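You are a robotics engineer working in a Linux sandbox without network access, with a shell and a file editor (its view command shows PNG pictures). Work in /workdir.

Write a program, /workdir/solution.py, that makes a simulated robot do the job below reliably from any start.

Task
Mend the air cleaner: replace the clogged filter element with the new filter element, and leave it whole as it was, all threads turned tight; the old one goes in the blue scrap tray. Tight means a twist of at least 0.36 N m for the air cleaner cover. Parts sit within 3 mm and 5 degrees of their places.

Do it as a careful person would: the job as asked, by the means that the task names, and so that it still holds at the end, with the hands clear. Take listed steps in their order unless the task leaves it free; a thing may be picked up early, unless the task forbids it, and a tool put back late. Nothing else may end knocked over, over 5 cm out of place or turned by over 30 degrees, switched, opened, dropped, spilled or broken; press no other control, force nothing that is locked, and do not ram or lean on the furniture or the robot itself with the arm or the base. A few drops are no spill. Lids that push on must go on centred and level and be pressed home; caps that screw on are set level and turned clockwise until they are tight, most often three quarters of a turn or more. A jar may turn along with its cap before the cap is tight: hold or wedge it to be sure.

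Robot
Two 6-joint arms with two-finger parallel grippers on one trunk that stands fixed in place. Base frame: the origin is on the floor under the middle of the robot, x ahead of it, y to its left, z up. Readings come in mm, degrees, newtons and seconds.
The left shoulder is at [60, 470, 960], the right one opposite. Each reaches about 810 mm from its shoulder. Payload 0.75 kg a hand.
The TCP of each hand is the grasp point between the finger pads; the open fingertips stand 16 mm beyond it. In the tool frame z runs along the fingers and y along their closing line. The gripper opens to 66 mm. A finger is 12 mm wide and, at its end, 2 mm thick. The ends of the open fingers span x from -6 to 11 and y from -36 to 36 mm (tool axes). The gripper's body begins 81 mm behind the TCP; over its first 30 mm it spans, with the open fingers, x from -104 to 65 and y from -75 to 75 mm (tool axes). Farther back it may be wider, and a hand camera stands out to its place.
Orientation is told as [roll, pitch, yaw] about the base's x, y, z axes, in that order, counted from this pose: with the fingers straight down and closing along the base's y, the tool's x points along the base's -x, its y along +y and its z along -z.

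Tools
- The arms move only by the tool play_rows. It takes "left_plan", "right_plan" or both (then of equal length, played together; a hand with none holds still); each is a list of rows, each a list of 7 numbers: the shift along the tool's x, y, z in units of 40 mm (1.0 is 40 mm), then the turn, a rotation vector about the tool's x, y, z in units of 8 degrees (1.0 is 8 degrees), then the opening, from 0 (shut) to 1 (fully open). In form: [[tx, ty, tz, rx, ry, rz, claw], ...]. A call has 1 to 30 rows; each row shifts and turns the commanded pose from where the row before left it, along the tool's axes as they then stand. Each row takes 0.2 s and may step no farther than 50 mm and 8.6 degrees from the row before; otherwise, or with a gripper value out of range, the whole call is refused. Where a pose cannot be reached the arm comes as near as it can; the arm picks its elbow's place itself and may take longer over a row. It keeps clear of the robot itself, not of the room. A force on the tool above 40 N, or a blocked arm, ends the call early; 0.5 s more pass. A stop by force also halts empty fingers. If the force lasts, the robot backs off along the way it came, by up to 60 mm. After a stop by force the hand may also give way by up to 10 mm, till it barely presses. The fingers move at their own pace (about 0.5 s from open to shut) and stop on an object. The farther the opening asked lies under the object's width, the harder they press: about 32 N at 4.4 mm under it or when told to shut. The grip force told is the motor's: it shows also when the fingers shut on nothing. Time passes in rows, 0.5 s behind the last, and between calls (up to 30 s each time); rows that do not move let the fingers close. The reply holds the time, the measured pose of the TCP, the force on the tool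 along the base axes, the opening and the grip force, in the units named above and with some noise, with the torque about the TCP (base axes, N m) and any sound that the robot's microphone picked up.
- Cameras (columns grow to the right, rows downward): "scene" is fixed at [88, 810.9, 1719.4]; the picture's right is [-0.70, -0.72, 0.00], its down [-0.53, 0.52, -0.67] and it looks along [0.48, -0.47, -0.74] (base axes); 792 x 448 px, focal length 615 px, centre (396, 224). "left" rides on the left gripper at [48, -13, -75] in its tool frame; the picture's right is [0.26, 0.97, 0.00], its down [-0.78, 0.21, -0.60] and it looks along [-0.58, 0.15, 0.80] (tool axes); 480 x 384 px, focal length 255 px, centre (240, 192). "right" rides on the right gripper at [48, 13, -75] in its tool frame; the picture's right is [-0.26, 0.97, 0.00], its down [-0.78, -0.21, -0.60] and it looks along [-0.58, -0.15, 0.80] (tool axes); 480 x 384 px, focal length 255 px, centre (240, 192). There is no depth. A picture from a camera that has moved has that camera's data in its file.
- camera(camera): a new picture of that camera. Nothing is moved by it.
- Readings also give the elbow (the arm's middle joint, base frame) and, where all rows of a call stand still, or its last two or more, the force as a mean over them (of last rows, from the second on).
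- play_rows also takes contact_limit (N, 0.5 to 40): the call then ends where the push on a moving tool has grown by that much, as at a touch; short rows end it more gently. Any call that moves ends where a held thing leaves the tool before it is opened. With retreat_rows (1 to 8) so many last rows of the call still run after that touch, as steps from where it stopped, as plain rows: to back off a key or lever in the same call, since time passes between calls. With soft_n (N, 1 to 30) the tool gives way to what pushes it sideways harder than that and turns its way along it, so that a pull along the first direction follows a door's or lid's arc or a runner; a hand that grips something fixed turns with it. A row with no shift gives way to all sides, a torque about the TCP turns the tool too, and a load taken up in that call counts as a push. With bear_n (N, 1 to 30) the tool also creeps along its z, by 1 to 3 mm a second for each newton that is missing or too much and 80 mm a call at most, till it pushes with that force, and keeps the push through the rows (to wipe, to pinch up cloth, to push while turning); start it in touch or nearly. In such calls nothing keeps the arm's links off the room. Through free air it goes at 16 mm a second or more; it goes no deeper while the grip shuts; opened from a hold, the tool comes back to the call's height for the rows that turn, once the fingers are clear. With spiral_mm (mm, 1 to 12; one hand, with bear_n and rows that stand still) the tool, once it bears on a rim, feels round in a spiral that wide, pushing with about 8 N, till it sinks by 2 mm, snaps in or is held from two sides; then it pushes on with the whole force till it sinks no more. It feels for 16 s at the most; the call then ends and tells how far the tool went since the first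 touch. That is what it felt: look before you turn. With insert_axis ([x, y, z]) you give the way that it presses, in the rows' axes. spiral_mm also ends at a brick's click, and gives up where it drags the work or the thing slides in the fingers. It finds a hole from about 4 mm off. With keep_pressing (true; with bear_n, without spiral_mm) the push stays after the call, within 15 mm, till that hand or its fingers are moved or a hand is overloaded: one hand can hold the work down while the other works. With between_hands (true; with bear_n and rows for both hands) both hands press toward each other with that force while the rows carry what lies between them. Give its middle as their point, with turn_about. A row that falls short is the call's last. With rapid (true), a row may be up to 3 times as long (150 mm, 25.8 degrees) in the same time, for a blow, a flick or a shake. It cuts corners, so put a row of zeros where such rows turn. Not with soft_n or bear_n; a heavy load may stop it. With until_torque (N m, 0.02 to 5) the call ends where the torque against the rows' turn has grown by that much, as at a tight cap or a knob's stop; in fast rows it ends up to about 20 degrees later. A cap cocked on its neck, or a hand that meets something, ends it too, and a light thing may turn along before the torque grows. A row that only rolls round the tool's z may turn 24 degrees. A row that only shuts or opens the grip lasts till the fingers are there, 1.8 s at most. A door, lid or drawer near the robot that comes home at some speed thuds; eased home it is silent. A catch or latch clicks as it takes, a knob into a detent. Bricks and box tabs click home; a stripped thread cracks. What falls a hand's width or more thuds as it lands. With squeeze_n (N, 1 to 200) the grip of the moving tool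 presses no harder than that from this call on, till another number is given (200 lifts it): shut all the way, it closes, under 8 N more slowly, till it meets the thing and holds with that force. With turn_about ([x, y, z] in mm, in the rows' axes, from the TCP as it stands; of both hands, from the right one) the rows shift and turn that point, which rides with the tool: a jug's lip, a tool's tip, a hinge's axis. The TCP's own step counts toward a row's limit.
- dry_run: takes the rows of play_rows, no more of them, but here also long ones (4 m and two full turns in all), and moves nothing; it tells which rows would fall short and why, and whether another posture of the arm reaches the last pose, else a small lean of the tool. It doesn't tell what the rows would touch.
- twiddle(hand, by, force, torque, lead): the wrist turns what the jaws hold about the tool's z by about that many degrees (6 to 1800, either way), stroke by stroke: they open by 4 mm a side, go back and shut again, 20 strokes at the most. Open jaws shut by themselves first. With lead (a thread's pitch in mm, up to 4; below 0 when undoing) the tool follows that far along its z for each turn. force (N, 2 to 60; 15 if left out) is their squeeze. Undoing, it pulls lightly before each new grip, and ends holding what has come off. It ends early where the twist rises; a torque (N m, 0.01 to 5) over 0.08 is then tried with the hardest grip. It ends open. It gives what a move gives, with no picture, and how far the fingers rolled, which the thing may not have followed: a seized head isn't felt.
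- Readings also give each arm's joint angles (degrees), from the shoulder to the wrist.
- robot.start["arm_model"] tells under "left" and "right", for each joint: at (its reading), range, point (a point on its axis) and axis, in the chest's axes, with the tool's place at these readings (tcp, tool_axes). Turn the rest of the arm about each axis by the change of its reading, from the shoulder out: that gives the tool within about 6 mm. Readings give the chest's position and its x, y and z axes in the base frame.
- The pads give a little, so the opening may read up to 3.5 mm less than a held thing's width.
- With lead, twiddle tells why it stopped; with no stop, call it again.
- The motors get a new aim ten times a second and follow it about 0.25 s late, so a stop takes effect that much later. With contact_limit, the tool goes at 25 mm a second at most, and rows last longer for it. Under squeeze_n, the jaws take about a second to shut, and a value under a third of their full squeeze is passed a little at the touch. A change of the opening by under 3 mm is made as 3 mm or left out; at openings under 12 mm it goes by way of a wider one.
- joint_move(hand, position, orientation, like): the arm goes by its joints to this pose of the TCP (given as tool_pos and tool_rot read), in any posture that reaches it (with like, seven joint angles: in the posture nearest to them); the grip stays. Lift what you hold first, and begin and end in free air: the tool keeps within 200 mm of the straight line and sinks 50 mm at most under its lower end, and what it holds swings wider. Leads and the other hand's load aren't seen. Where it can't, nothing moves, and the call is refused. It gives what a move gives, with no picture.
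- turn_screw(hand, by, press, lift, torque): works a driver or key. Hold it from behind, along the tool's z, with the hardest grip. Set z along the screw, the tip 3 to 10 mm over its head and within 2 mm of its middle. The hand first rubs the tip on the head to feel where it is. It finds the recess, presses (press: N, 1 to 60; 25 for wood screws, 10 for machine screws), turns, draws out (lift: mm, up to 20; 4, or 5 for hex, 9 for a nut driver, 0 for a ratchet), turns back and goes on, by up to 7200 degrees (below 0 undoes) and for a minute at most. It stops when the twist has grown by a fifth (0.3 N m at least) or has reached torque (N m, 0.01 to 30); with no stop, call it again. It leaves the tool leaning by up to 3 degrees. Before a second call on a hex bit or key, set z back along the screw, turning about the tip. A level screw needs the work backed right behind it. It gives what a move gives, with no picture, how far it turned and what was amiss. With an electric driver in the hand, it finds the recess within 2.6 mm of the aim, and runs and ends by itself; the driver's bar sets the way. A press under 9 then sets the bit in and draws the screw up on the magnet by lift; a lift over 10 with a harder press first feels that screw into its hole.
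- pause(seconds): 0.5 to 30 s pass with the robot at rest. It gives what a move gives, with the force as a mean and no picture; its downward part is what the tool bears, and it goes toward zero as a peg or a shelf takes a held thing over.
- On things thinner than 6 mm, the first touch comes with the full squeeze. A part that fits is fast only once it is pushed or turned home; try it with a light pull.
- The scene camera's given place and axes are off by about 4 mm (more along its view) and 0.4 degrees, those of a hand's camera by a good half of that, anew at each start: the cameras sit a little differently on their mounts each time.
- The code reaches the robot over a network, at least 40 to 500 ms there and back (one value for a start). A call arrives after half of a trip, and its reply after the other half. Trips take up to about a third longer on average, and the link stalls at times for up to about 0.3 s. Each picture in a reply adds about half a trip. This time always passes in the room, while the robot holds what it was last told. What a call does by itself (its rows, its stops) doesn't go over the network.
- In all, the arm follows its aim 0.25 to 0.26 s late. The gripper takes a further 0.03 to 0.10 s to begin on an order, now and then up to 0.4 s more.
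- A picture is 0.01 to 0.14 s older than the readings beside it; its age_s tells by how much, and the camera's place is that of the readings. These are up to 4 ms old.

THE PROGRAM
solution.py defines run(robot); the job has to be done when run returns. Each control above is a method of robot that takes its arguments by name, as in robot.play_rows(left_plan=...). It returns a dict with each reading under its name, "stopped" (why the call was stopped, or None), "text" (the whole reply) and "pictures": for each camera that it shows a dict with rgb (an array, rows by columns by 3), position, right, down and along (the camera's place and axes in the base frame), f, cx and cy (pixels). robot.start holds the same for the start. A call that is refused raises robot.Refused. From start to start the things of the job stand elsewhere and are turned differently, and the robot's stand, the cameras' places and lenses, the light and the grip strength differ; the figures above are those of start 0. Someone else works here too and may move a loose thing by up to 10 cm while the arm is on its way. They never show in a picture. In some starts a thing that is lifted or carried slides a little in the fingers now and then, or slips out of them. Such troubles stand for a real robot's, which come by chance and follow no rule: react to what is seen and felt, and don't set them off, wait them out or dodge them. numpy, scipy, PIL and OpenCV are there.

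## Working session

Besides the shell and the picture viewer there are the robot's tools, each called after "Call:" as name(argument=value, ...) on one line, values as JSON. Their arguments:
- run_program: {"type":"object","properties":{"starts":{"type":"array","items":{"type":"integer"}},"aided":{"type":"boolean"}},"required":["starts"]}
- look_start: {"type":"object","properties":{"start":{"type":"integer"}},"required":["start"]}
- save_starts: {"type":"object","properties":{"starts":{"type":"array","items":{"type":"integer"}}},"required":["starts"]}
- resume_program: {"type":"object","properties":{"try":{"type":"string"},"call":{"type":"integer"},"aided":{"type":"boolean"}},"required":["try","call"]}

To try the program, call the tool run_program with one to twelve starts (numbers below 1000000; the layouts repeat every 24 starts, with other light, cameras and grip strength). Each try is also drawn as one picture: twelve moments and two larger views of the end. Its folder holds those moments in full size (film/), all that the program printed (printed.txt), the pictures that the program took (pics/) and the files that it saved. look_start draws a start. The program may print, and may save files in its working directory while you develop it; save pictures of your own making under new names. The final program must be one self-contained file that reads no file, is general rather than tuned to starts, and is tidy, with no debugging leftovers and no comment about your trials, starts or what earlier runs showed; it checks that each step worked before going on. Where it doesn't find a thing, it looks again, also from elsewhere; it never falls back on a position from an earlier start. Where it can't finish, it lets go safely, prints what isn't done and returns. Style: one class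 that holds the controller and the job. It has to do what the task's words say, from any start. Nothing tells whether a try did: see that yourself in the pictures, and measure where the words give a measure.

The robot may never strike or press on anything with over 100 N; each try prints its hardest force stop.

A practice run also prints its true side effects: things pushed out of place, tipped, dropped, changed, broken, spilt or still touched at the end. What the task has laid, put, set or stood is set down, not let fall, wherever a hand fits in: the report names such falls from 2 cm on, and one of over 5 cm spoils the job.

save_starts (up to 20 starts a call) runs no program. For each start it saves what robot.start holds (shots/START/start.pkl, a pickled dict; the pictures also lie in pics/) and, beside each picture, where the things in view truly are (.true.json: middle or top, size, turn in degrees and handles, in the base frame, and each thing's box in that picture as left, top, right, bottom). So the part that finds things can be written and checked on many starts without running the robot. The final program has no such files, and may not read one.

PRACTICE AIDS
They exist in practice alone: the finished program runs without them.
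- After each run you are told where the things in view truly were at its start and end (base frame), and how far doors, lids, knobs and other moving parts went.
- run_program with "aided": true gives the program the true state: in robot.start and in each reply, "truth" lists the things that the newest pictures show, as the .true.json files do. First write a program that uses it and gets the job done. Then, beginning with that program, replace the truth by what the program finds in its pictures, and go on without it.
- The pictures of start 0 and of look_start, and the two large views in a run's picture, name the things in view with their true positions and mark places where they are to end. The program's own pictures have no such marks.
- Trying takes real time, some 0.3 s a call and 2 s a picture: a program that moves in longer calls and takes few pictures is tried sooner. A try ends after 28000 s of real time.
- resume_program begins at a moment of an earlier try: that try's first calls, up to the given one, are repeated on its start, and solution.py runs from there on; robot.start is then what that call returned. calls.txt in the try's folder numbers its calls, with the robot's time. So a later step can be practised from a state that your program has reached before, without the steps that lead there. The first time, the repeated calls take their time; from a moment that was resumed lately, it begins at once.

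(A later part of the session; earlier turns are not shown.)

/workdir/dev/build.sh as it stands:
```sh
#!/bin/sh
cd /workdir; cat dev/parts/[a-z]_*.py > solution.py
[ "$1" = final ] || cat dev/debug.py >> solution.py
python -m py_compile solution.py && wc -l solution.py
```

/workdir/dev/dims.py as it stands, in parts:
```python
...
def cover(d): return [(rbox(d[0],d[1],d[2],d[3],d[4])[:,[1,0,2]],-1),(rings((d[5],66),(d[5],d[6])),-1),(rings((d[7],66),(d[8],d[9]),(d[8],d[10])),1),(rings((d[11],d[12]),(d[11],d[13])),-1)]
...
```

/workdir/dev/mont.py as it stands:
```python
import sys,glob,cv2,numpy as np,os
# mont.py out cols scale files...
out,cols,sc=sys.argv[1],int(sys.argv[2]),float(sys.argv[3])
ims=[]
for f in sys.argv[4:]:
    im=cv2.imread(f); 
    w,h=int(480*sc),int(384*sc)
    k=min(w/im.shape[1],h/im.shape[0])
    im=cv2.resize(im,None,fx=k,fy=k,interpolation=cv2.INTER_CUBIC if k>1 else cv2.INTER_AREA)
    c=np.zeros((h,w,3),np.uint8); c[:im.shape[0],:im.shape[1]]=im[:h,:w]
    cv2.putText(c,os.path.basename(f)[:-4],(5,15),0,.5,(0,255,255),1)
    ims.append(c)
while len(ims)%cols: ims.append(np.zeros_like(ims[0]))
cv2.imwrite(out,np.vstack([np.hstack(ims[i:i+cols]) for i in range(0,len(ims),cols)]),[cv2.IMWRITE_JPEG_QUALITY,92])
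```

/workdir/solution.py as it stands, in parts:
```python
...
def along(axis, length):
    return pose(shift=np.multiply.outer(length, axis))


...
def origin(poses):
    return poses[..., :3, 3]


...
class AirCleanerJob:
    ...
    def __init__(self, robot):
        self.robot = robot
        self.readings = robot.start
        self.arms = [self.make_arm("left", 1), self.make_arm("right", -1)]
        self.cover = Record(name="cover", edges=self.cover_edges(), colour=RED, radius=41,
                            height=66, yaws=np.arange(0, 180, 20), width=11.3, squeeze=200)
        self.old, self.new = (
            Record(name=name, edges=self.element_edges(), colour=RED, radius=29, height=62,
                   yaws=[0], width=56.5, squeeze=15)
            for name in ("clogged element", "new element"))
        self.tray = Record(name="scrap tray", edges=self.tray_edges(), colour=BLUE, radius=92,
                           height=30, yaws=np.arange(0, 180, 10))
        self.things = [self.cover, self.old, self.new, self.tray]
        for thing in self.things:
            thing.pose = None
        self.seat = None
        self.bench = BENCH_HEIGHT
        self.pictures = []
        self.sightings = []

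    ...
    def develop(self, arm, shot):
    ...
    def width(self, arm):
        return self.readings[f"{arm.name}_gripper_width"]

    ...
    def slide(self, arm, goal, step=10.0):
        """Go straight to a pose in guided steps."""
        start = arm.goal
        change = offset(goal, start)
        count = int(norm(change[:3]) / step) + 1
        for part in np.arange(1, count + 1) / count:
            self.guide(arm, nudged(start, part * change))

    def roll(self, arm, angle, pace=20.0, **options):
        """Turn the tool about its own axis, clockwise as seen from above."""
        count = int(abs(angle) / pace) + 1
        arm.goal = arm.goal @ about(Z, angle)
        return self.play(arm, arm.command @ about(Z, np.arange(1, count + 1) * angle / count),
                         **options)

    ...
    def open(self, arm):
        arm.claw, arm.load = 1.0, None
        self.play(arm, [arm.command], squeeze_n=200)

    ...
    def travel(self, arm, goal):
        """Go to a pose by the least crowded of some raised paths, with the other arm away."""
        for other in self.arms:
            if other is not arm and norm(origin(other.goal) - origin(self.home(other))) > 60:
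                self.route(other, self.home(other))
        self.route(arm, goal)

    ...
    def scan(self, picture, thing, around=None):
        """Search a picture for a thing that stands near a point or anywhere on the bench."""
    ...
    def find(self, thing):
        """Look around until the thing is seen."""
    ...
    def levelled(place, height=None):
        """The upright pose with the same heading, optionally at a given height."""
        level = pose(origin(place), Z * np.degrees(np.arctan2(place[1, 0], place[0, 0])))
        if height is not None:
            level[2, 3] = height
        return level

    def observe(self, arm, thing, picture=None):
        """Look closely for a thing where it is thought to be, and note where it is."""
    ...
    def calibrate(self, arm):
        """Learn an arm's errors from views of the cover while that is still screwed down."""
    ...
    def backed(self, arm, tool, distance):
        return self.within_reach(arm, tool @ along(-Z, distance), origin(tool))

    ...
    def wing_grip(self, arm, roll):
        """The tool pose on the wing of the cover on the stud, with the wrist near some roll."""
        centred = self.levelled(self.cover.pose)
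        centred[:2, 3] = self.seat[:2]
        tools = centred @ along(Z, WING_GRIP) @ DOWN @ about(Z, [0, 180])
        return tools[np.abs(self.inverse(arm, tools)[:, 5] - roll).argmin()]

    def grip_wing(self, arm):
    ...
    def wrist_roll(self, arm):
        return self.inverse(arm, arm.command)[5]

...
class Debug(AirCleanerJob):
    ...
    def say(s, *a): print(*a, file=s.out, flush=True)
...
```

View /workdir/runs/010_start1/film.png

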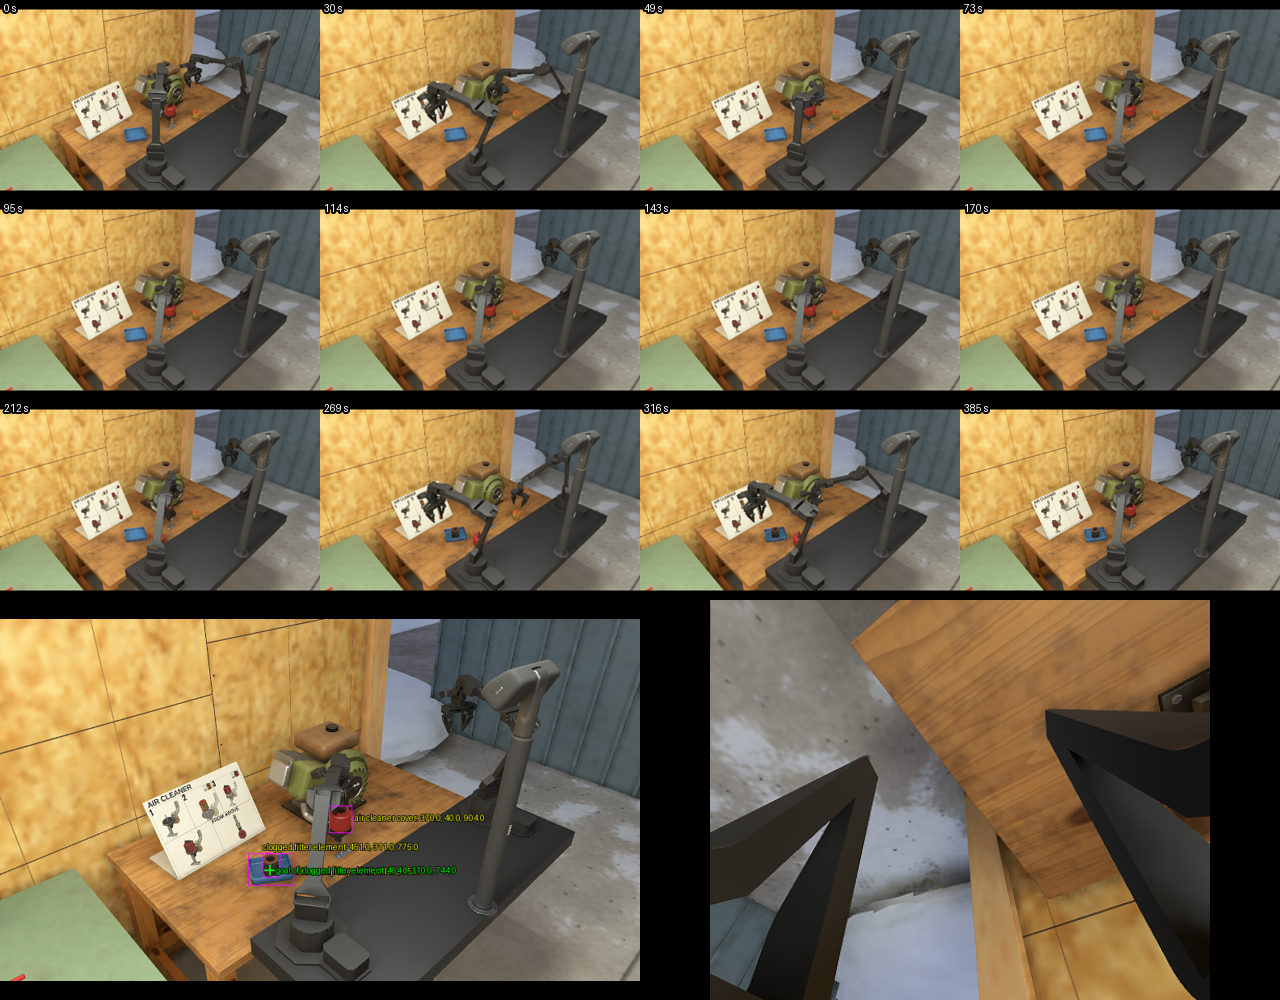

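```bash
cd /workdir; cat > dev/exp_tight.py <<'EOF'

def run(robot):
    s = Debug(robot)
    try:
        shots = robot.start["pictures"]
        s.pictures = [s.develop(arm, shots[arm.name]) for arm in s.arms] + [s.develop(None, shots["scene"])]
        fits = filter(None, (s.scan(p, s.cover) for p in s.pictures))
        fit = max(fits, key=lambda fit: fit.match + fit.shown, default=None)
        if fit: s.cover.pose = s.levelled(fit.pose)
        else: s.find(s.cover)
        s.seat = origin(s.cover.pose)
        s.near, far = sorted(s.arms, key=lambda arm: norm(arm.shoulder - s.seat))
        arm = s.near
        s.calibrate(arm)
        s.travel(arm, s.backed(arm, s.wing_grip(arm, 60), 45))
        s.observe(arm, s.cover)
        s.slide(arm, along(Z, 2) @ s.wing_grip(arm, s.wrist_roll(arm)))
        s.grip_wing(arm)
        for i in range(14): s.roll(arm, -2)
        s.roll(arm, -90 - s.wrist_roll(arm))
        s.say('TIGHTEN')
        r = s.roll(arm, 200, 8, until_torque=0.15)
        s.say(r)
        s.observe(arm, s.cover)
        for i in range(40):
            s.roll(arm, 2)
            if i % 4 == 3: s.observe(arm, s.cover)
            if s.width(arm) > 24: break
        s.open(arm)
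        s.observe(arm, s.cover)
        s.slide(arm, s.backed(arm, arm.goal, 55), 15)
        s.observe(arm, s.cover)
    except Exception:
        s.say(traceback.format_exc()); print(traceback.format_exc()[-600:])
EOF
dev/build.sh; cat dev/exp_tight.py >> solution.py
```

```text
1120 solution.py
```

Call:
run_program(starts=[1])

```text
start 1: the program ran to its end; ended at 108 s after 100 calls; force stops 0; side effects: none; picture: runs/011_start1/film.png
truly, at the start (base frame, mm): new filter element middle [288.0, -180.0, 771.0], turned -71.0 degrees; air cleaner cover middle [370.0, 40.0, 900.0], turned -90.0 degrees; intake scrap top [454.0, 310.0, 744.0], turned -120.0 degrees; blue scrap tray middle [454.0, 310.0, 755.0], turned -120.0 degrees
truly, at the end (base frame, mm): new filter element middle [288.0, -180.0, 771.0], turned -71.0 degrees; air cleaner cover middle [370.0, 40.0, 900.0], turned -108.0 degrees; intake scrap top [454.0, 310.0, 744.0], turned -120.0 degrees; blue scrap tray middle [454.0, 310.0, 755.0], turned -120.0 degrees
```

```bash
cd /workdir; grep -v "^CAL" runs/011_start1/out.txt | sed -n '18,$p' | sed -e 's/trim \[[^]]*\]//' | cut -c1-260; cat runs/011_start1/printed.txt
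```

```text
  15 l travel/look_at/calibrate t36 [-26.7  36.5 159.8] err [-0.5 -1.9 -5.9  1.2  0.5  0.2]  j7 59 F [6.0, -9.8, 1.6] Tz 0.0 w 66.1 0.0
SEE 16 cover [0.2 0.  0.1] top [ 0.1  0.2 66.1] tilt [-0.1  0.2] yaw -90 m 0.91 s 0.91 n 81 y 0.00 sd [0.3 0.4 0.8 0.5 0.5 0.4]
  17 l travel/_run_code t38 [  0.4   1.3 136.6] err [ 0.4  1.3  1.6  0.5 -0.1  0.3]  j7 34 F [-8.8, 13.7, -4.6] Tz -0.05 w 66.1 0.1
SEE 18 cover [-0.6  0.9  0.1] top [-0.4  0.2 66.1] tilt [ 0.2 -0.5] yaw -90 m 0.95 s 0.95 n 96 y 0.00 sd [0.3 0.3 0.4 0.3 0.3 0.4]
  19 l slide/_run_code t39 [  1.5  -1.1 126.7] err [ 1.5 -1.1  0.3  0.1 -0.2  0.3]  j7 34 F [4.0, -6.1, 2.6] Tz 0.0 w 66.1 0.3
  20 l slide/_run_code t40 [  0.7  -0.6 116.2] err [ 0.7 -0.6 -1.6  0.4  0.1  0.1]  j7 34 F [5.6, -8.9, 3.1] Tz 0.06 w 66.1 0.0
  21 l slide/_run_code t41 [  0.3   0.2 105.3] err [ 0.3  0.2 -4.   0.6  0.3 -0. ]  j7 34 F [8.0, -10.8, 2.8] Tz 0.02 w 66.1 0.0
  22 l slide/_run_code t42 [-1.1 -0.6 96.5] err [-1.1 -0.6 -4.2  0.3  0.6 -0.4]  j7 35 F [7.5, -12.7, 1.2] Tz 0.03 w 66.1 0.0
  23 l slide/_run_code t43 [-1.4 -0.3 89.2] err [-1.4 -0.3 -3.   0.2  0.5 -0.1]  j7 35 F [10.0, -15.3, 1.4] Tz -0.01 w 66.1 0.1
  24 l settle/grip_wing t44 [ 0.7 -0.3 89.1] err [ 0.7 -0.3 -3.   0.1 -0.3  0.2]  j7 34 F [10.5, -14.7, 1.4] Tz -0.02 w 66.1 0.1
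  25 l settle/grip_wing t45 [ 0.8  0.1 90.6] err [ 0.8  0.1 -1.5 -0.  -0.3  0.2]  j7 34 F [7.0, -9.8, -1.6] Tz -0.05 w 66.1 0.0
  26 l shut/grip_wing/_run_code/_run_module t46 [-0.2  1.4 91.1] err [-0.2  1.4 -1.1  0.2 -0.   0.1]  j7 34 F [10.3, -15.0, -0.6] Tz 0.06 w 11.2 33.1
  27 l roll/_run_code/_run_module_as_main t47 [-0.3  1.5 91.1] err [-0.3  1.5 -1.   0.1  0.  -0.8]  j7 33 F [2.7, -4.3, 0.7] Tz -0.09 w 11.2 33.0
  28 l roll/_run_code/_run_module_as_main t48 [-0.3  1.4 91.1] err [-0.3  1.4 -1.1  0.  -0.1 -0.5]  j7 31 F [10.0, -13.8, 1.5] Tz -0.03 w 11.2 33.0
  29 l roll/_run_code/_run_module_as_main t49 [-0.5  1.5 91.2] err [-0.5  1.5 -1.   0.   0.1 -0.6]  j7 29 F [1.6, -0.8, -3.5] Tz -0.07 w 11.2 33.3
  30 l roll/_run_code/_run_module_as_main t50 [-0.6  1.5 91.2] err [-0.6  1.5 -1.  -0.   0.1 -0.8]  j7 27 F [1.8, -1.1, -3.1] Tz -0.08 w 11.2 32.8
  31 l roll/_run_code/_run_module_as_main t51 [-0.7  1.5 91.2] err [-0.7  1.5 -0.9  0.1  0.1 -0.7]  j7 25 F [-0.8, 2.8, -6.2] Tz -0.1 w 11.2 33.3
  32 l roll/_run_code/_run_module_as_main t51 [-0.6  1.3 91.2] err [-0.6  1.3 -1.   0.1  0.  -0.4]  j7 23 F [8.9, -13.2, -0.2] Tz -0.04 w 11.2 33.3
  33 l roll/_run_code/_run_module_as_main t52 [-0.8  1.5 90.9] err [-0.8  1.5 -1.3  0.1  0.  -0.6]  j7 21 F [-4.5, 7.3, -8.0] Tz -0.09 w 11.2 33.5
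  34 l roll/_run_code/_run_module_as_main t53 [-0.8  1.4 90.9] err [-0.8  1.4 -1.3  0.   0.  -0.5]  j7 19 F [4.0, -4.1, 0.4] Tz -0.04 w 11.2 33.6
  35 l roll/_run_code/_run_module_as_main t54 [-0.8  1.3 90.9] err [-0.8  1.3 -1.3  0.   0.  -0.6]  j7 17 F [4.4, -6.1, 0.2] Tz -0.03 w 11.2 32.4
  36 l roll/_run_code/_run_module_as_main t55 [-0.9  1.3 90.9] err [-0.9  1.3 -1.2  0.1  0.  -0.4]  j7 15 F [2.9, -5.4, 0.4] Tz -0.09 w 11.2 33.1
  37 l roll/_run_code/_run_module_as_main t56 [-0.9  1.3 90.9] err [-0.9  1.3 -1.3  0.1 -0.  -1. ]  j7 13 F [6.7, -8.2, -0.8] Tz -0.11 w 11.2 32.9
  38 l roll/_run_code/_run_module_as_main t56 [-1.   1.4 91. ] err [-1.   1.4 -1.1  0.1  0.1 -0.9]  j7 11 F [1.3, -3.1, -2.5] Tz -0.11 w 11.2 33.6
  39 l roll/_run_code/_run_module_as_main t57 [-1.   1.3 91. ] err [-1.   1.3 -1.2  0.1  0.1 -1. ]  j7 9 F [6.4, -10.1, -0.3] Tz -0.07 w 11.2 33.2
  40 l roll/_run_code/_run_module_as_main t58 [-1.1  1.3 91. ] err [-1.1  1.3 -1.2  0.   0.  -0.6]  j7 7 F [4.2, -5.7, 0.0] Tz -0.08 w 11.2 33.2
  41 l roll/_run_code/_run_module_as_main t60 [-2.2 -1.  91.4] err [-2.2 -1.  -0.7 -0.3 -0.  -1.1]  j7 -92 F [2.8, -5.0, -3.7] Tz -0.06 w 11.2 33.0
TIGHTEN
  42 l roll/_run_code/_run_module_as_main t65 [-0.   1.8 91.1] err [-0. -0. -0.  0. -0. -0.]  j7 40 F [4.3, -5.6, 2.3] Tz -0.17 w 11.2 32.7 stopped in row 19 (left hand): the torque grew by the amount asked; the commanded pose is now the measured one
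stopped in row 19 (left hand): the torque grew by the amount asked; the commanded pose is now the measured one
SEE 43 cover [-0.1  0.6 -0.2] top [-0.2 -0.  65.8] tilt [-0.1 -0.6] yaw 84 m 0.94 s 0.46 n 46 y 0.00 sd [0.3 0.3 0.5 0.3 0.3 0.5]
  44 l roll/_run_code/_run_module_as_main t66 [-0.   1.8 91.1] err [ 0.   0.  -0.   0.1 -0.1  2.2]  j7 39 F [0.4, -1.0, 1.0] Tz 0.04 w 11.2 32.8
  45 l roll/_run_code/_run_module_as_main t67 [-0.   1.7 91.1] err [ 0.  -0.1 -0.   0.1 -0.1  3.6]  j7 40 F [3.3, -5.7, 4.9] Tz 0.28 w 11.2 32.9
  46 l roll/_run_code/_run_module_as_main t68 [-0.2  2.  91.1] err [-0.2  0.2  0.   0.2 -0.1  4.5]  j7 41 F [-7.4, 9.3, -1.2] Tz 0.44 w 11.2 33.1
  47 l roll/_run_code/_run_module_as_main t68 [-0.1  1.8 91. ] err [-0.1  0.  -0.   0.  -0.1  5.5]  j7 42 F [5.3, -12.0, 7.2] Tz 0.62 w 11.5 32.7
SEE 48 cover [-0.   0.7 -0.2] top [-0.1 -0.  65.8] tilt [-0.1 -0.6] yaw 84 m 0.90 s 0.44 n 44 y 0.00 sd [0.5 0.4 0.5 0.3 0.4 1.1]
  49 l roll/_run_code/_run_module_as_main t69 [-0.4  2.2 91.1] err [-0.4  0.4  0.   0.1  0.   5.2]  j7 45 F [-6.7, 10.3, -1.2] Tz 0.61 w 11.9 33.3
  50 l roll/_run_code/_run_module_as_main t70 [-0.3  2.1 91.1] err [-0.3  0.3  0.   0.1  0.1  5.8]  j7 46 F [3.0, -5.2, 1.8] Tz 0.67 w 12.2 32.8
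  51 l roll/_run_code/_run_module_as_main t71 [-0.4  2.  91.1] err [-0.4  0.2  0.   0.1 -0.   6.2]  j7 47 F [-0.2, -2.9, 1.0] Tz 0.73 w 12.6 32.6
  52 l roll/_run_code/_run_module_as_main t72 [-0.5  1.9 91.1] err [-0.5  0.1  0.  -0.   0.1  6.2]  j7 50 F [2.7, -5.2, 2.3] Tz 0.73 w 12.9 33.2
SEE 53 cover [ 0.   0.6 -0.1] top [-0.1 -0.  65.9] tilt [-0.1 -0.6] yaw -95 m 0.88 s 0.46 n 46 y 0.00 sd [0.3 0.4 0.5 0.3 0.3 0.4]
  54 l roll/_run_code/_run_module_as_main t73 [-0.5  1.9 91.1] err [-0.5  0.1  0.   0.1 -0.   6.5]  j7 51 F [0.3, -2.0, 1.2] Tz 0.79 w 13.3 33.1
  55 l roll/_run_code/_run_module_as_main t74 [-0.6  2.  91. ] err [-0.6  0.2 -0.1  0.1 -0.   6.9]  j7 53 F [1.5, -3.3, 0.4] Tz 0.79 w 13.6 32.9
  56 l roll/_run_code/_run_module_as_main t75 [-0.7  2.  91. ] err [-0.7  0.2 -0.1  0.1  0.   7. ]  j7 55 F [0.8, -3.2, 1.6] Tz 0.83 w 14.3 32.8
  57 l roll/_run_code/_run_module_as_main t75 [-0.7  1.9 91. ] err [-0.7  0.1 -0.1  0.1 -0.   7.2]  j7 56 F [2.9, -7.2, 3.8] Tz 0.86 w 14.7 33.1
SEE 58 cover [0.2 0.4 0. ] top [-0.1  0.1 66. ] tilt [-0.2 -0.2] yaw -97 m 0.93 s 0.50 n 56 y 0.00 sd [0.3 0.3 0.4 0.3 0.3 0.4]
  59 l roll/_run_code/_run_module_as_main t76 [-0.7  1.8 91. ] err [-0.7  0.  -0.1  0.1 -0.   7.2]  j7 58 F [3.6, -8.3, 4.0] Tz 0.92 w 15.0 33.1
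  60 l roll/_run_code/_run_module_as_main t77 [-0.8  1.7 91. ] err [-0.8 -0.1 -0.1  0.1  0.   7.6]  j7 60 F [1.3, -4.8, 3.0] Tz 0.94 w 15.7 33.3
  61 l roll/_run_code/_run_module_as_main t78 [-0.9  1.7 91. ] err [-0.9 -0.1 -0.1 -0.1 -0.   8. ]  j7 62 F [1.6, -6.1, 2.9] Tz 1.01 w 16.1 33.1
  62 l roll/_run_code/_run_module_as_main t79 [-0.9  1.8 91. ] err [-0.9  0.  -0.1  0.  -0.   8.2]  j7 63 F [2.1, -5.2, 1.6] Tz 1.06 w 16.4 33.1
SEE 63 cover [ 0.4  1.  -0.1] top [-0.1  0.2 65.9] tilt [-0.4 -0.6] yaw -98 m 0.93 s 0.52 n 52 y 0.00 sd [0.3 0.3 0.5 0.3 0.3 0.4]
  64 l roll/_run_code/_run_module_as_main t80 [-0.9  1.8 91. ] err [-0.9  0.  -0.1  0.  -0.   8.4]  j7 65 F [2.0, -7.1, 2.9] Tz 1.09 w 17.1 32.9
  65 l roll/_run_code/_run_module_as_main t81 [-0.9  1.8 91. ] err [-0.9  0.  -0.1 -0.1  0.   8.8]  j7 67 F [1.6, -6.2, 2.5] Tz 1.13 w 17.5 32.9
  66 l roll/_run_code/_run_module_as_main t82 [-0.9  1.8 91. ] err [-0.9  0.  -0.1 -0.   0.   9.1]  j7 69 F [1.1, -6.8, 2.6] Tz 1.21 w 17.8 33.4
  67 l roll/_run_code/_run_module_as_main t82 [-0.9  1.6 91. ] err [-0.9 -0.2 -0.1 -0.2  0.2  9.3]  j7 71 F [3.5, -8.5, 4.8] Tz 1.26 w 18.5 33.3
SEE 68 cover [0.2 0.5 0. ] top [ 0.   0.1 66. ] tilt [-0.2 -0.3] yaw -100 m 0.93 s 0.54 n 55 y 0.00 sd [0.3 0.3 0.4 0.3 0.4 0.4]
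  69 l roll/_run_code/_run_module_as_main t84 [-1.   1.6 91. ] err [-1.  -0.2 -0.1 -0.2  0.2 10.1]  j7 72 F [-0.2, -4.8, 1.5] Tz 1.32 w 18.5 33.1
  70 l roll/_run_code/_run_module_as_main t84 [-1.1  1.6 91.1] err [-1.1 -0.2  0.  -0.2  0.2 10.4]  j7 73 F [0.0, -4.5, 0.5] Tz 1.42 w 19.2 33.0
  71 l roll/_run_code/_run_module_as_main t85 [-1.1  1.6 91.1] err [-1.1 -0.2  0.  -0.2  0.2 10.7]  j7 75 F [0.2, -4.6, 0.4] Tz 1.41 w 19.6 32.9
  72 l roll/_run_code/_run_module_as_main t86 [-1.1  1.6 91.1] err [-1.1 -0.2  0.  -0.2  0.2 11. ]  j7 77 F [0.6, -5.7, 0.6] Tz 1.52 w 20.3 32.6
SEE 73 cover [-0.   0.8  0.1] top [-0.1  0.2 66.1] tilt [-0.1 -0.6] yaw 77 m 0.95 s 0.55 n 56 y 0.00 sd [0.3 0.3 0.4 0.3 0.4 0.5]
  74 l roll/_run_code/_run_module_as_main t87 [-1.1  1.3 91.1] err [-1.1 -0.5  0.  -0.2  0.2 11.4]  j7 78 F [1.3, -7.1, 2.4] Tz 1.56 w 20.6 33.0
  75 l roll/_run_code/_run_module_as_main t88 [-1.2  1.7 91.1] err [-1.2 -0.1  0.  -0.1  0.3 11.4]  j7 80 F [-8.2, 7.4, -1.1] Tz 1.55 w 21.3 32.8
  76 l roll/_run_code/_run_module_as_main t89 [-1.1  1.4 91.1] err [-1.1 -0.4 -0.  -0.2  0.2 12. ]  j7 82 F [1.6, -7.6, 2.7] Tz 1.66 w 22.0 33.1
  77 l roll/_run_code/_run_module_as_main t90 [-1.1  1.2 91.1] err [-1.1 -0.6  0.  -0.3  0.3 12.2]  j7 84 F [2.4, -9.2, 4.4] Tz 1.72 w 22.4 32.7
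SEE 78 cover [-0.1  0.4  0.2] top [ 0.1  0.1 66.2] tilt [ 0.2 -0.2] yaw -105 m 0.93 s 0.56 n 57 y 0.00 sd [0.3 0.3 0.4 0.3 0.4 0.5]
  79 l roll/_run_code/_run_module_as_main t91 [-1.2  1.6 91.1] err [-1.2 -0.2  0.  -0.2  0.4 12.6]  j7 85 F [-7.8, 6.5, 0.7] Tz 1.77 w 23.1 33.0
  80 l roll/_run_code/_run_module_as_main t91 [-1.1  1.5 91.1] err [-1.1 -0.2  0.  -0.3  0.5 13.1]  j7 87 F [-2.9, -0.9, 0.8] Tz 1.88 w 23.4 33.5
  81 l roll/_run_code/_run_module_as_main t92 [-0.8  2.  91.2] err [-0. -0. -0.  0. -0. -0.]  j7 84 F [2.0, -5.3, 4.3] Tz 0.67 w 21.7 33.1 stops so far: 1 stopped in row 1 (left hand): the arm was blocked; the commanded pose is now the measured one
  82 l roll/_run_code/_run_module_as_main t93 [-0.9  2.1 91.2] err [-0.1  0.1 -0.   0.   0.   2. ]  j7 84 F [0.0, -1.6, 2.6] Tz 0.85 w 21.7 32.8 stops so far: 1
SEE 83 cover [-0.3  0.2  0.2] top [-0.1  0.2 66.2] tilt [ 0.2 -0. ] yaw -107 m 0.90 s 0.52 n 53 y 0.00 sd [0.3 0.3 0.4 0.3 0.4 0.5]
  84 l roll/_run_code/_run_module_as_main t94 [-0.9  2.1 91.2] err [-0.1  0.1  0.   0.   0.   3.9]  j7 84 F [0.8, -1.7, 1.6] Tz 1.14 w 21.7 33.1 stops so far: 1
  85 l roll/_run_code/_run_module_as_main t95 [-1.   2.2 91.2] err [-0.2  0.2  0.   0.1  0.1  5.7]  j7 85 F [-6.2, 5.4, 0.3] Tz 1.54 w 21.7 33.4 stops so far: 1
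  86 l roll/_run_code/_run_module_as_main t96 [-1.   2.2 91.2] err [-0.2  0.2  0.   0.1  0.2  7.2]  j7 85 F [-8.1, 6.3, -0.3] Tz 1.69 w 21.7 33.1 stops so far: 1
  87 l roll/_run_code/_run_module_as_main t97 [-1.1  2.  91.2] err [-0.3 -0.   0.   0.1  0.2  7.7]  j7 87 F [-8.3, 7.0, -0.3] Tz 1.78 w 22.8 33.4 stops so far: 1
SEE 88 cover [-0.2  0.9  0.2] top [-0.1  0.3 66.2] tilt [ 0.1 -0.6] yaw -108 m 0.97 s 0.56 n 57 y 0.00 sd [0.3 0.3 0.4 0.3 0.4 0.5]
  89 l roll/_run_code/_run_module_as_main t98 [-0.7  2.3 91.3] err [-0. -0. -0. -0. -0. -0.]  j7 84 F [2.5, -5.3, 5.4] Tz 0.65 w 21.7 33.3 stops so far: 2 stopped in row 1 (left hand): the arm was blocked; the commanded pose is now the measured one
  90 l roll/_run_code/_run_module_as_main t99 [-0.7  2.4 91.3] err [-0.   0.1  0.   0.   0.   2. ]  j7 84 F [-1.0, 0.5, 0.4] Tz 0.9 w 21.3 33.4 stops so far: 2
  91 l roll/_run_code/_run_module_as_main t100 [-0.8  2.4 91.3] err [-0.1  0.1  0.   0.1  0.1  3.9]  j7 85 F [-2.3, -0.8, 0.2] Tz 1.17 w 21.3 32.3 stops so far: 2
  92 l roll/_run_code/_run_module_as_main t101 [-0.8  2.5 91.3] err [-0.1  0.2  0.   0.1  0.1  5.8]  j7 85 F [-3.8, 0.6, 0.0] Tz 1.47 w 21.3 33.0 stops so far: 2
SEE 93 cover [-0.1  0.2  0.1] top [-0.1  0.2 66.1] tilt [-0.  0.] yaw -108 m 0.90 s 0.52 n 53 y 0.00 sd [0.3 0.3 0.5 0.3 0.4 0.6]
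  94 l open/_run_code/_run_module_as_main t102 [-0.6  2.4 91.2] err [ 0.1  0.1 -0.   0.  -0.2 -3.5]  j7 94 F [1.6, -2.7, 1.3] Tz 0.0 w 66.1 0.0 stops so far: 2
SEE 95 cover [-0.5  0.3  0.2] top [-0.2  0.2 66.2] tilt [ 0.3 -0. ] yaw -108 m 0.87 s 0.76 n 78 y 0.00 sd [0.3 0.2 0.3 0.3 0.3 0.3]
  96 l slide/_run_code t104 [-2.7  3.2 95.4] err [-2.2  0.8 -9.6  0.5  1.7 23.6]  j7 67 F [-4.9, 6.8, -1.9] Tz -0.04 w 66.1 0.2 stops so far: 2
  97 l slide/_run_code t105 [  0.1   4.5 112. ] err [ 0.3  1.8 -6.8  0.7  0.7 18.2]  j7 72 F [-5.7, 7.5, -3.8] Tz 0.03 w 66.1 0.1 stops so far: 2
  98 l slide/_run_code t107 [  1.9   4.1 133.4] err [ 1.8  1.3  1.   0.2  0.3 18. ]  j7 73 F [-8.1, 11.2, -5.0] Tz -0.02 w 66.1 0.0 stops so far: 2
  99 l slide/_run_code t108 [  2.3   3.5 149. ] err [ 2.   0.6  2.8  0.1  0.2 17.8]  j7 73 F [-9.0, 13.1, -4.2] Tz 0.0 w 66.1 0.1 stops so far: 2
SEE 100 cover [-0.  -0.1 -0. ] top [-0.2 -0.1 66. ] tilt [-0.1 -0. ] yaw -108 m 0.95 s 0.95 n 94 y 0.00 sd [0.3 0.3 0.5 0.4 0.4 0.4]
```

```bash
cd /workdir; cat dev/ed.py dev/tv.py dev/tp.py; python dev/mont.py dev/a.jpg 3 1 runs/010_start1/pics/171_left.png runs/010_start1/pics/190_left.png runs/010_start1/pics/191_left.png runs/010_start1/pics/213_left.png runs/010_start1/pics/241_right.png runs/010_start1/pics/324_left.png; python - <<'EOF'
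import pickle
s=pickle.load(open('/workdir/shots/1/start.pkl','rb'))
for j in s['arm_model']['left']['joints'] if 'joints' in s['arm_model']['left'] else s['arm_model']['left'].items(): print(j)
EOF
```

```text
import glob
def sub(old,new,count=1):
    hits=[p for p in sorted(glob.glob('/workdir/dev/parts/[a-z]_*.py'))+['/workdir/dev/debug.py'] if old in open(p).read()]
    assert len(hits)==1,(hits,old)
    s=open(hits[0]).read(); assert count==0 or s.count(old)==count,(s.count(old),old)
    open(hits[0],'w').write(s.replace(old,new))
def fn(name,new):
    "replace a whole method"
    import re
    hits=[p for p in sorted(glob.glob('/workdir/dev/parts/[a-z]_*.py')) if f'    def {name}(' in open(p).read()]
    assert len(hits)==1,(hits,name)
    s=open(hits[0]).read()
    m=re.search(r'(    @staticmethod\n)?    def %s\(.*?(?=^    def |^    @|^    # ---|^\ndef |\Z)'%name,s,re.S|re.M)
    open(hits[0],'w').write(s[:m.start()]+(new.strip('\n')+'\n\n' if new else '')+s[m.end():])
import sys,pickle,json,time,glob,numpy as np,cv2
src=''.join(open(f).read() for f in sorted(glob.glob('/workdir/dev/parts/[a-z]_*.py')))
exec(compile(src,'all','exec'))
np.set_printoptions(precision=1,suppress=True,linewidth=200)
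def job(n):
    return AirCleanerJob(Record(start=pickle.load(open(f'/workdir/shots/{n}/start.pkl','rb'))))
def truth(n):
    T={}
    for c in('scene','left','right'):
        for t in json.load(open(f'/workdir/shots/{n}/pics/000_{c}.true.json'))['things']: T[t['name']]=t
    return {k:np.r_[T[v]['centre'][:2],z] for k,v,z in(('cover','air cleaner cover',853),('new','new filter element',740),('tray','blue scrap tray',740))}
def draw(J,pic,items,size=None):
    im=np.clip(pic.rgb-12,0,255).astype(np.uint8)[:,:,::-1].copy()
    for th,seen in items:
        e=th.edges[J.on_outline(th.edges,seen[:3,:3],origin(seen)[None])[0]]
        P=apply(seen,e[:,:3]); a,b=e[:,3:6]@seen[:3,:3].T,e[:,6:9]@seen[:3,:3].T
        o=unit(np.cross(P,np.cross(a,b))); o*=np.sign(np.sum(o*(a+b),1))[:,None]; u=J.pixels(pic,P+e[:,9:10]*o)
        for p,bl in zip(u,J.sample(pic.blind,u)): cv2.circle(im,tuple(np.clip(p.round(),-999,999).astype(int)),1 if not bl else 0,(0,255,0) if not bl else (255,0,255),-1)
    return im
exec(open('/workdir/dev/tv.py').read())
for n in range(int(sys.argv[1]),int(sys.argv[2])):
    J=job(n); T=truth(n); t=time.time()
    J.seat=T['cover']; J.new.pose=pose(T['new']); J.tray.pose=pose(T['tray']); J.cover.pose=pose(J.seat)
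    J.near,far=sorted(J.arms,key=lambda a:norm(a.shoulder-J.seat))
    sh=J.robot.start['pictures']; J.pictures=[J.develop(a,sh[a.name]) for a in J.arms]+[J.develop(None,sh['scene'])]
    J.old.pose=pose(J.seat-Z); J.near.load=J.cover; sp=J.free_spots(J.cover); J.near.load=None; J.cover.pose=sp[0]
    p=J.plan_scrapping(); J.old.pose=p.rest
    q=J.plan_fitting(); q2=J.plan(J.new,J.free_spots(J.new)); J.new.pose=q.rest
    c=J.plan_cover()
    f=lambda p:'%s c%.0f l%.0f f%.0f'%(p.arm.name[0],p.cost,p.lean,p.flip)
    print(n,J.near.name[0],J.seat[:2],'park',origin(sp[0])[:2],'old',f(p),'| new',f(q),'| relay',f(q2),origin(q2.rest)[:2],'| cover',f(c),'%.1fs'%(time.time()-t),flush=True)
('at', [50.0, 5.98, 0.01, 76.21, 0.07, 98.7, 49.77])
('range', [[-175.0, 175.0], [-104.0, 70.0], [0.0, 0.0], [2.0, 178.0], [-175.0, 175.0], [-105.0, 126.0], [-175.0, 175.0]])
('point', [[60.0, 470.0, -48.0], [60.0, 470.0, 0.0], [60.0, 470.0, 0.0], [118.2, 400.7, 292.2], [245.5, 248.9, 319.3], [309.2, 173.0, 332.9], [308.1, 174.2, 228.2]])
('axis', [[0.0, 0.0, -1.0], [0.766, 0.6428, 0.0], [0.0, 0.0, 0.0], [0.766, 0.6428, 0.0], [-0.6369, 0.7589, -0.1358], [0.7661, 0.6427, -0.0011], [0.0109, -0.0112, 0.9999]])
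('slides', [False, False, False, False, False, False, False])
('tcp', [307.1, 175.3, 133.2])
('tool_axes', [[-0.9999, 0.0032, 0.0101], [0.0033, 0.9999, 0.0112], [-0.0101, 0.0112, -0.9999]])
```

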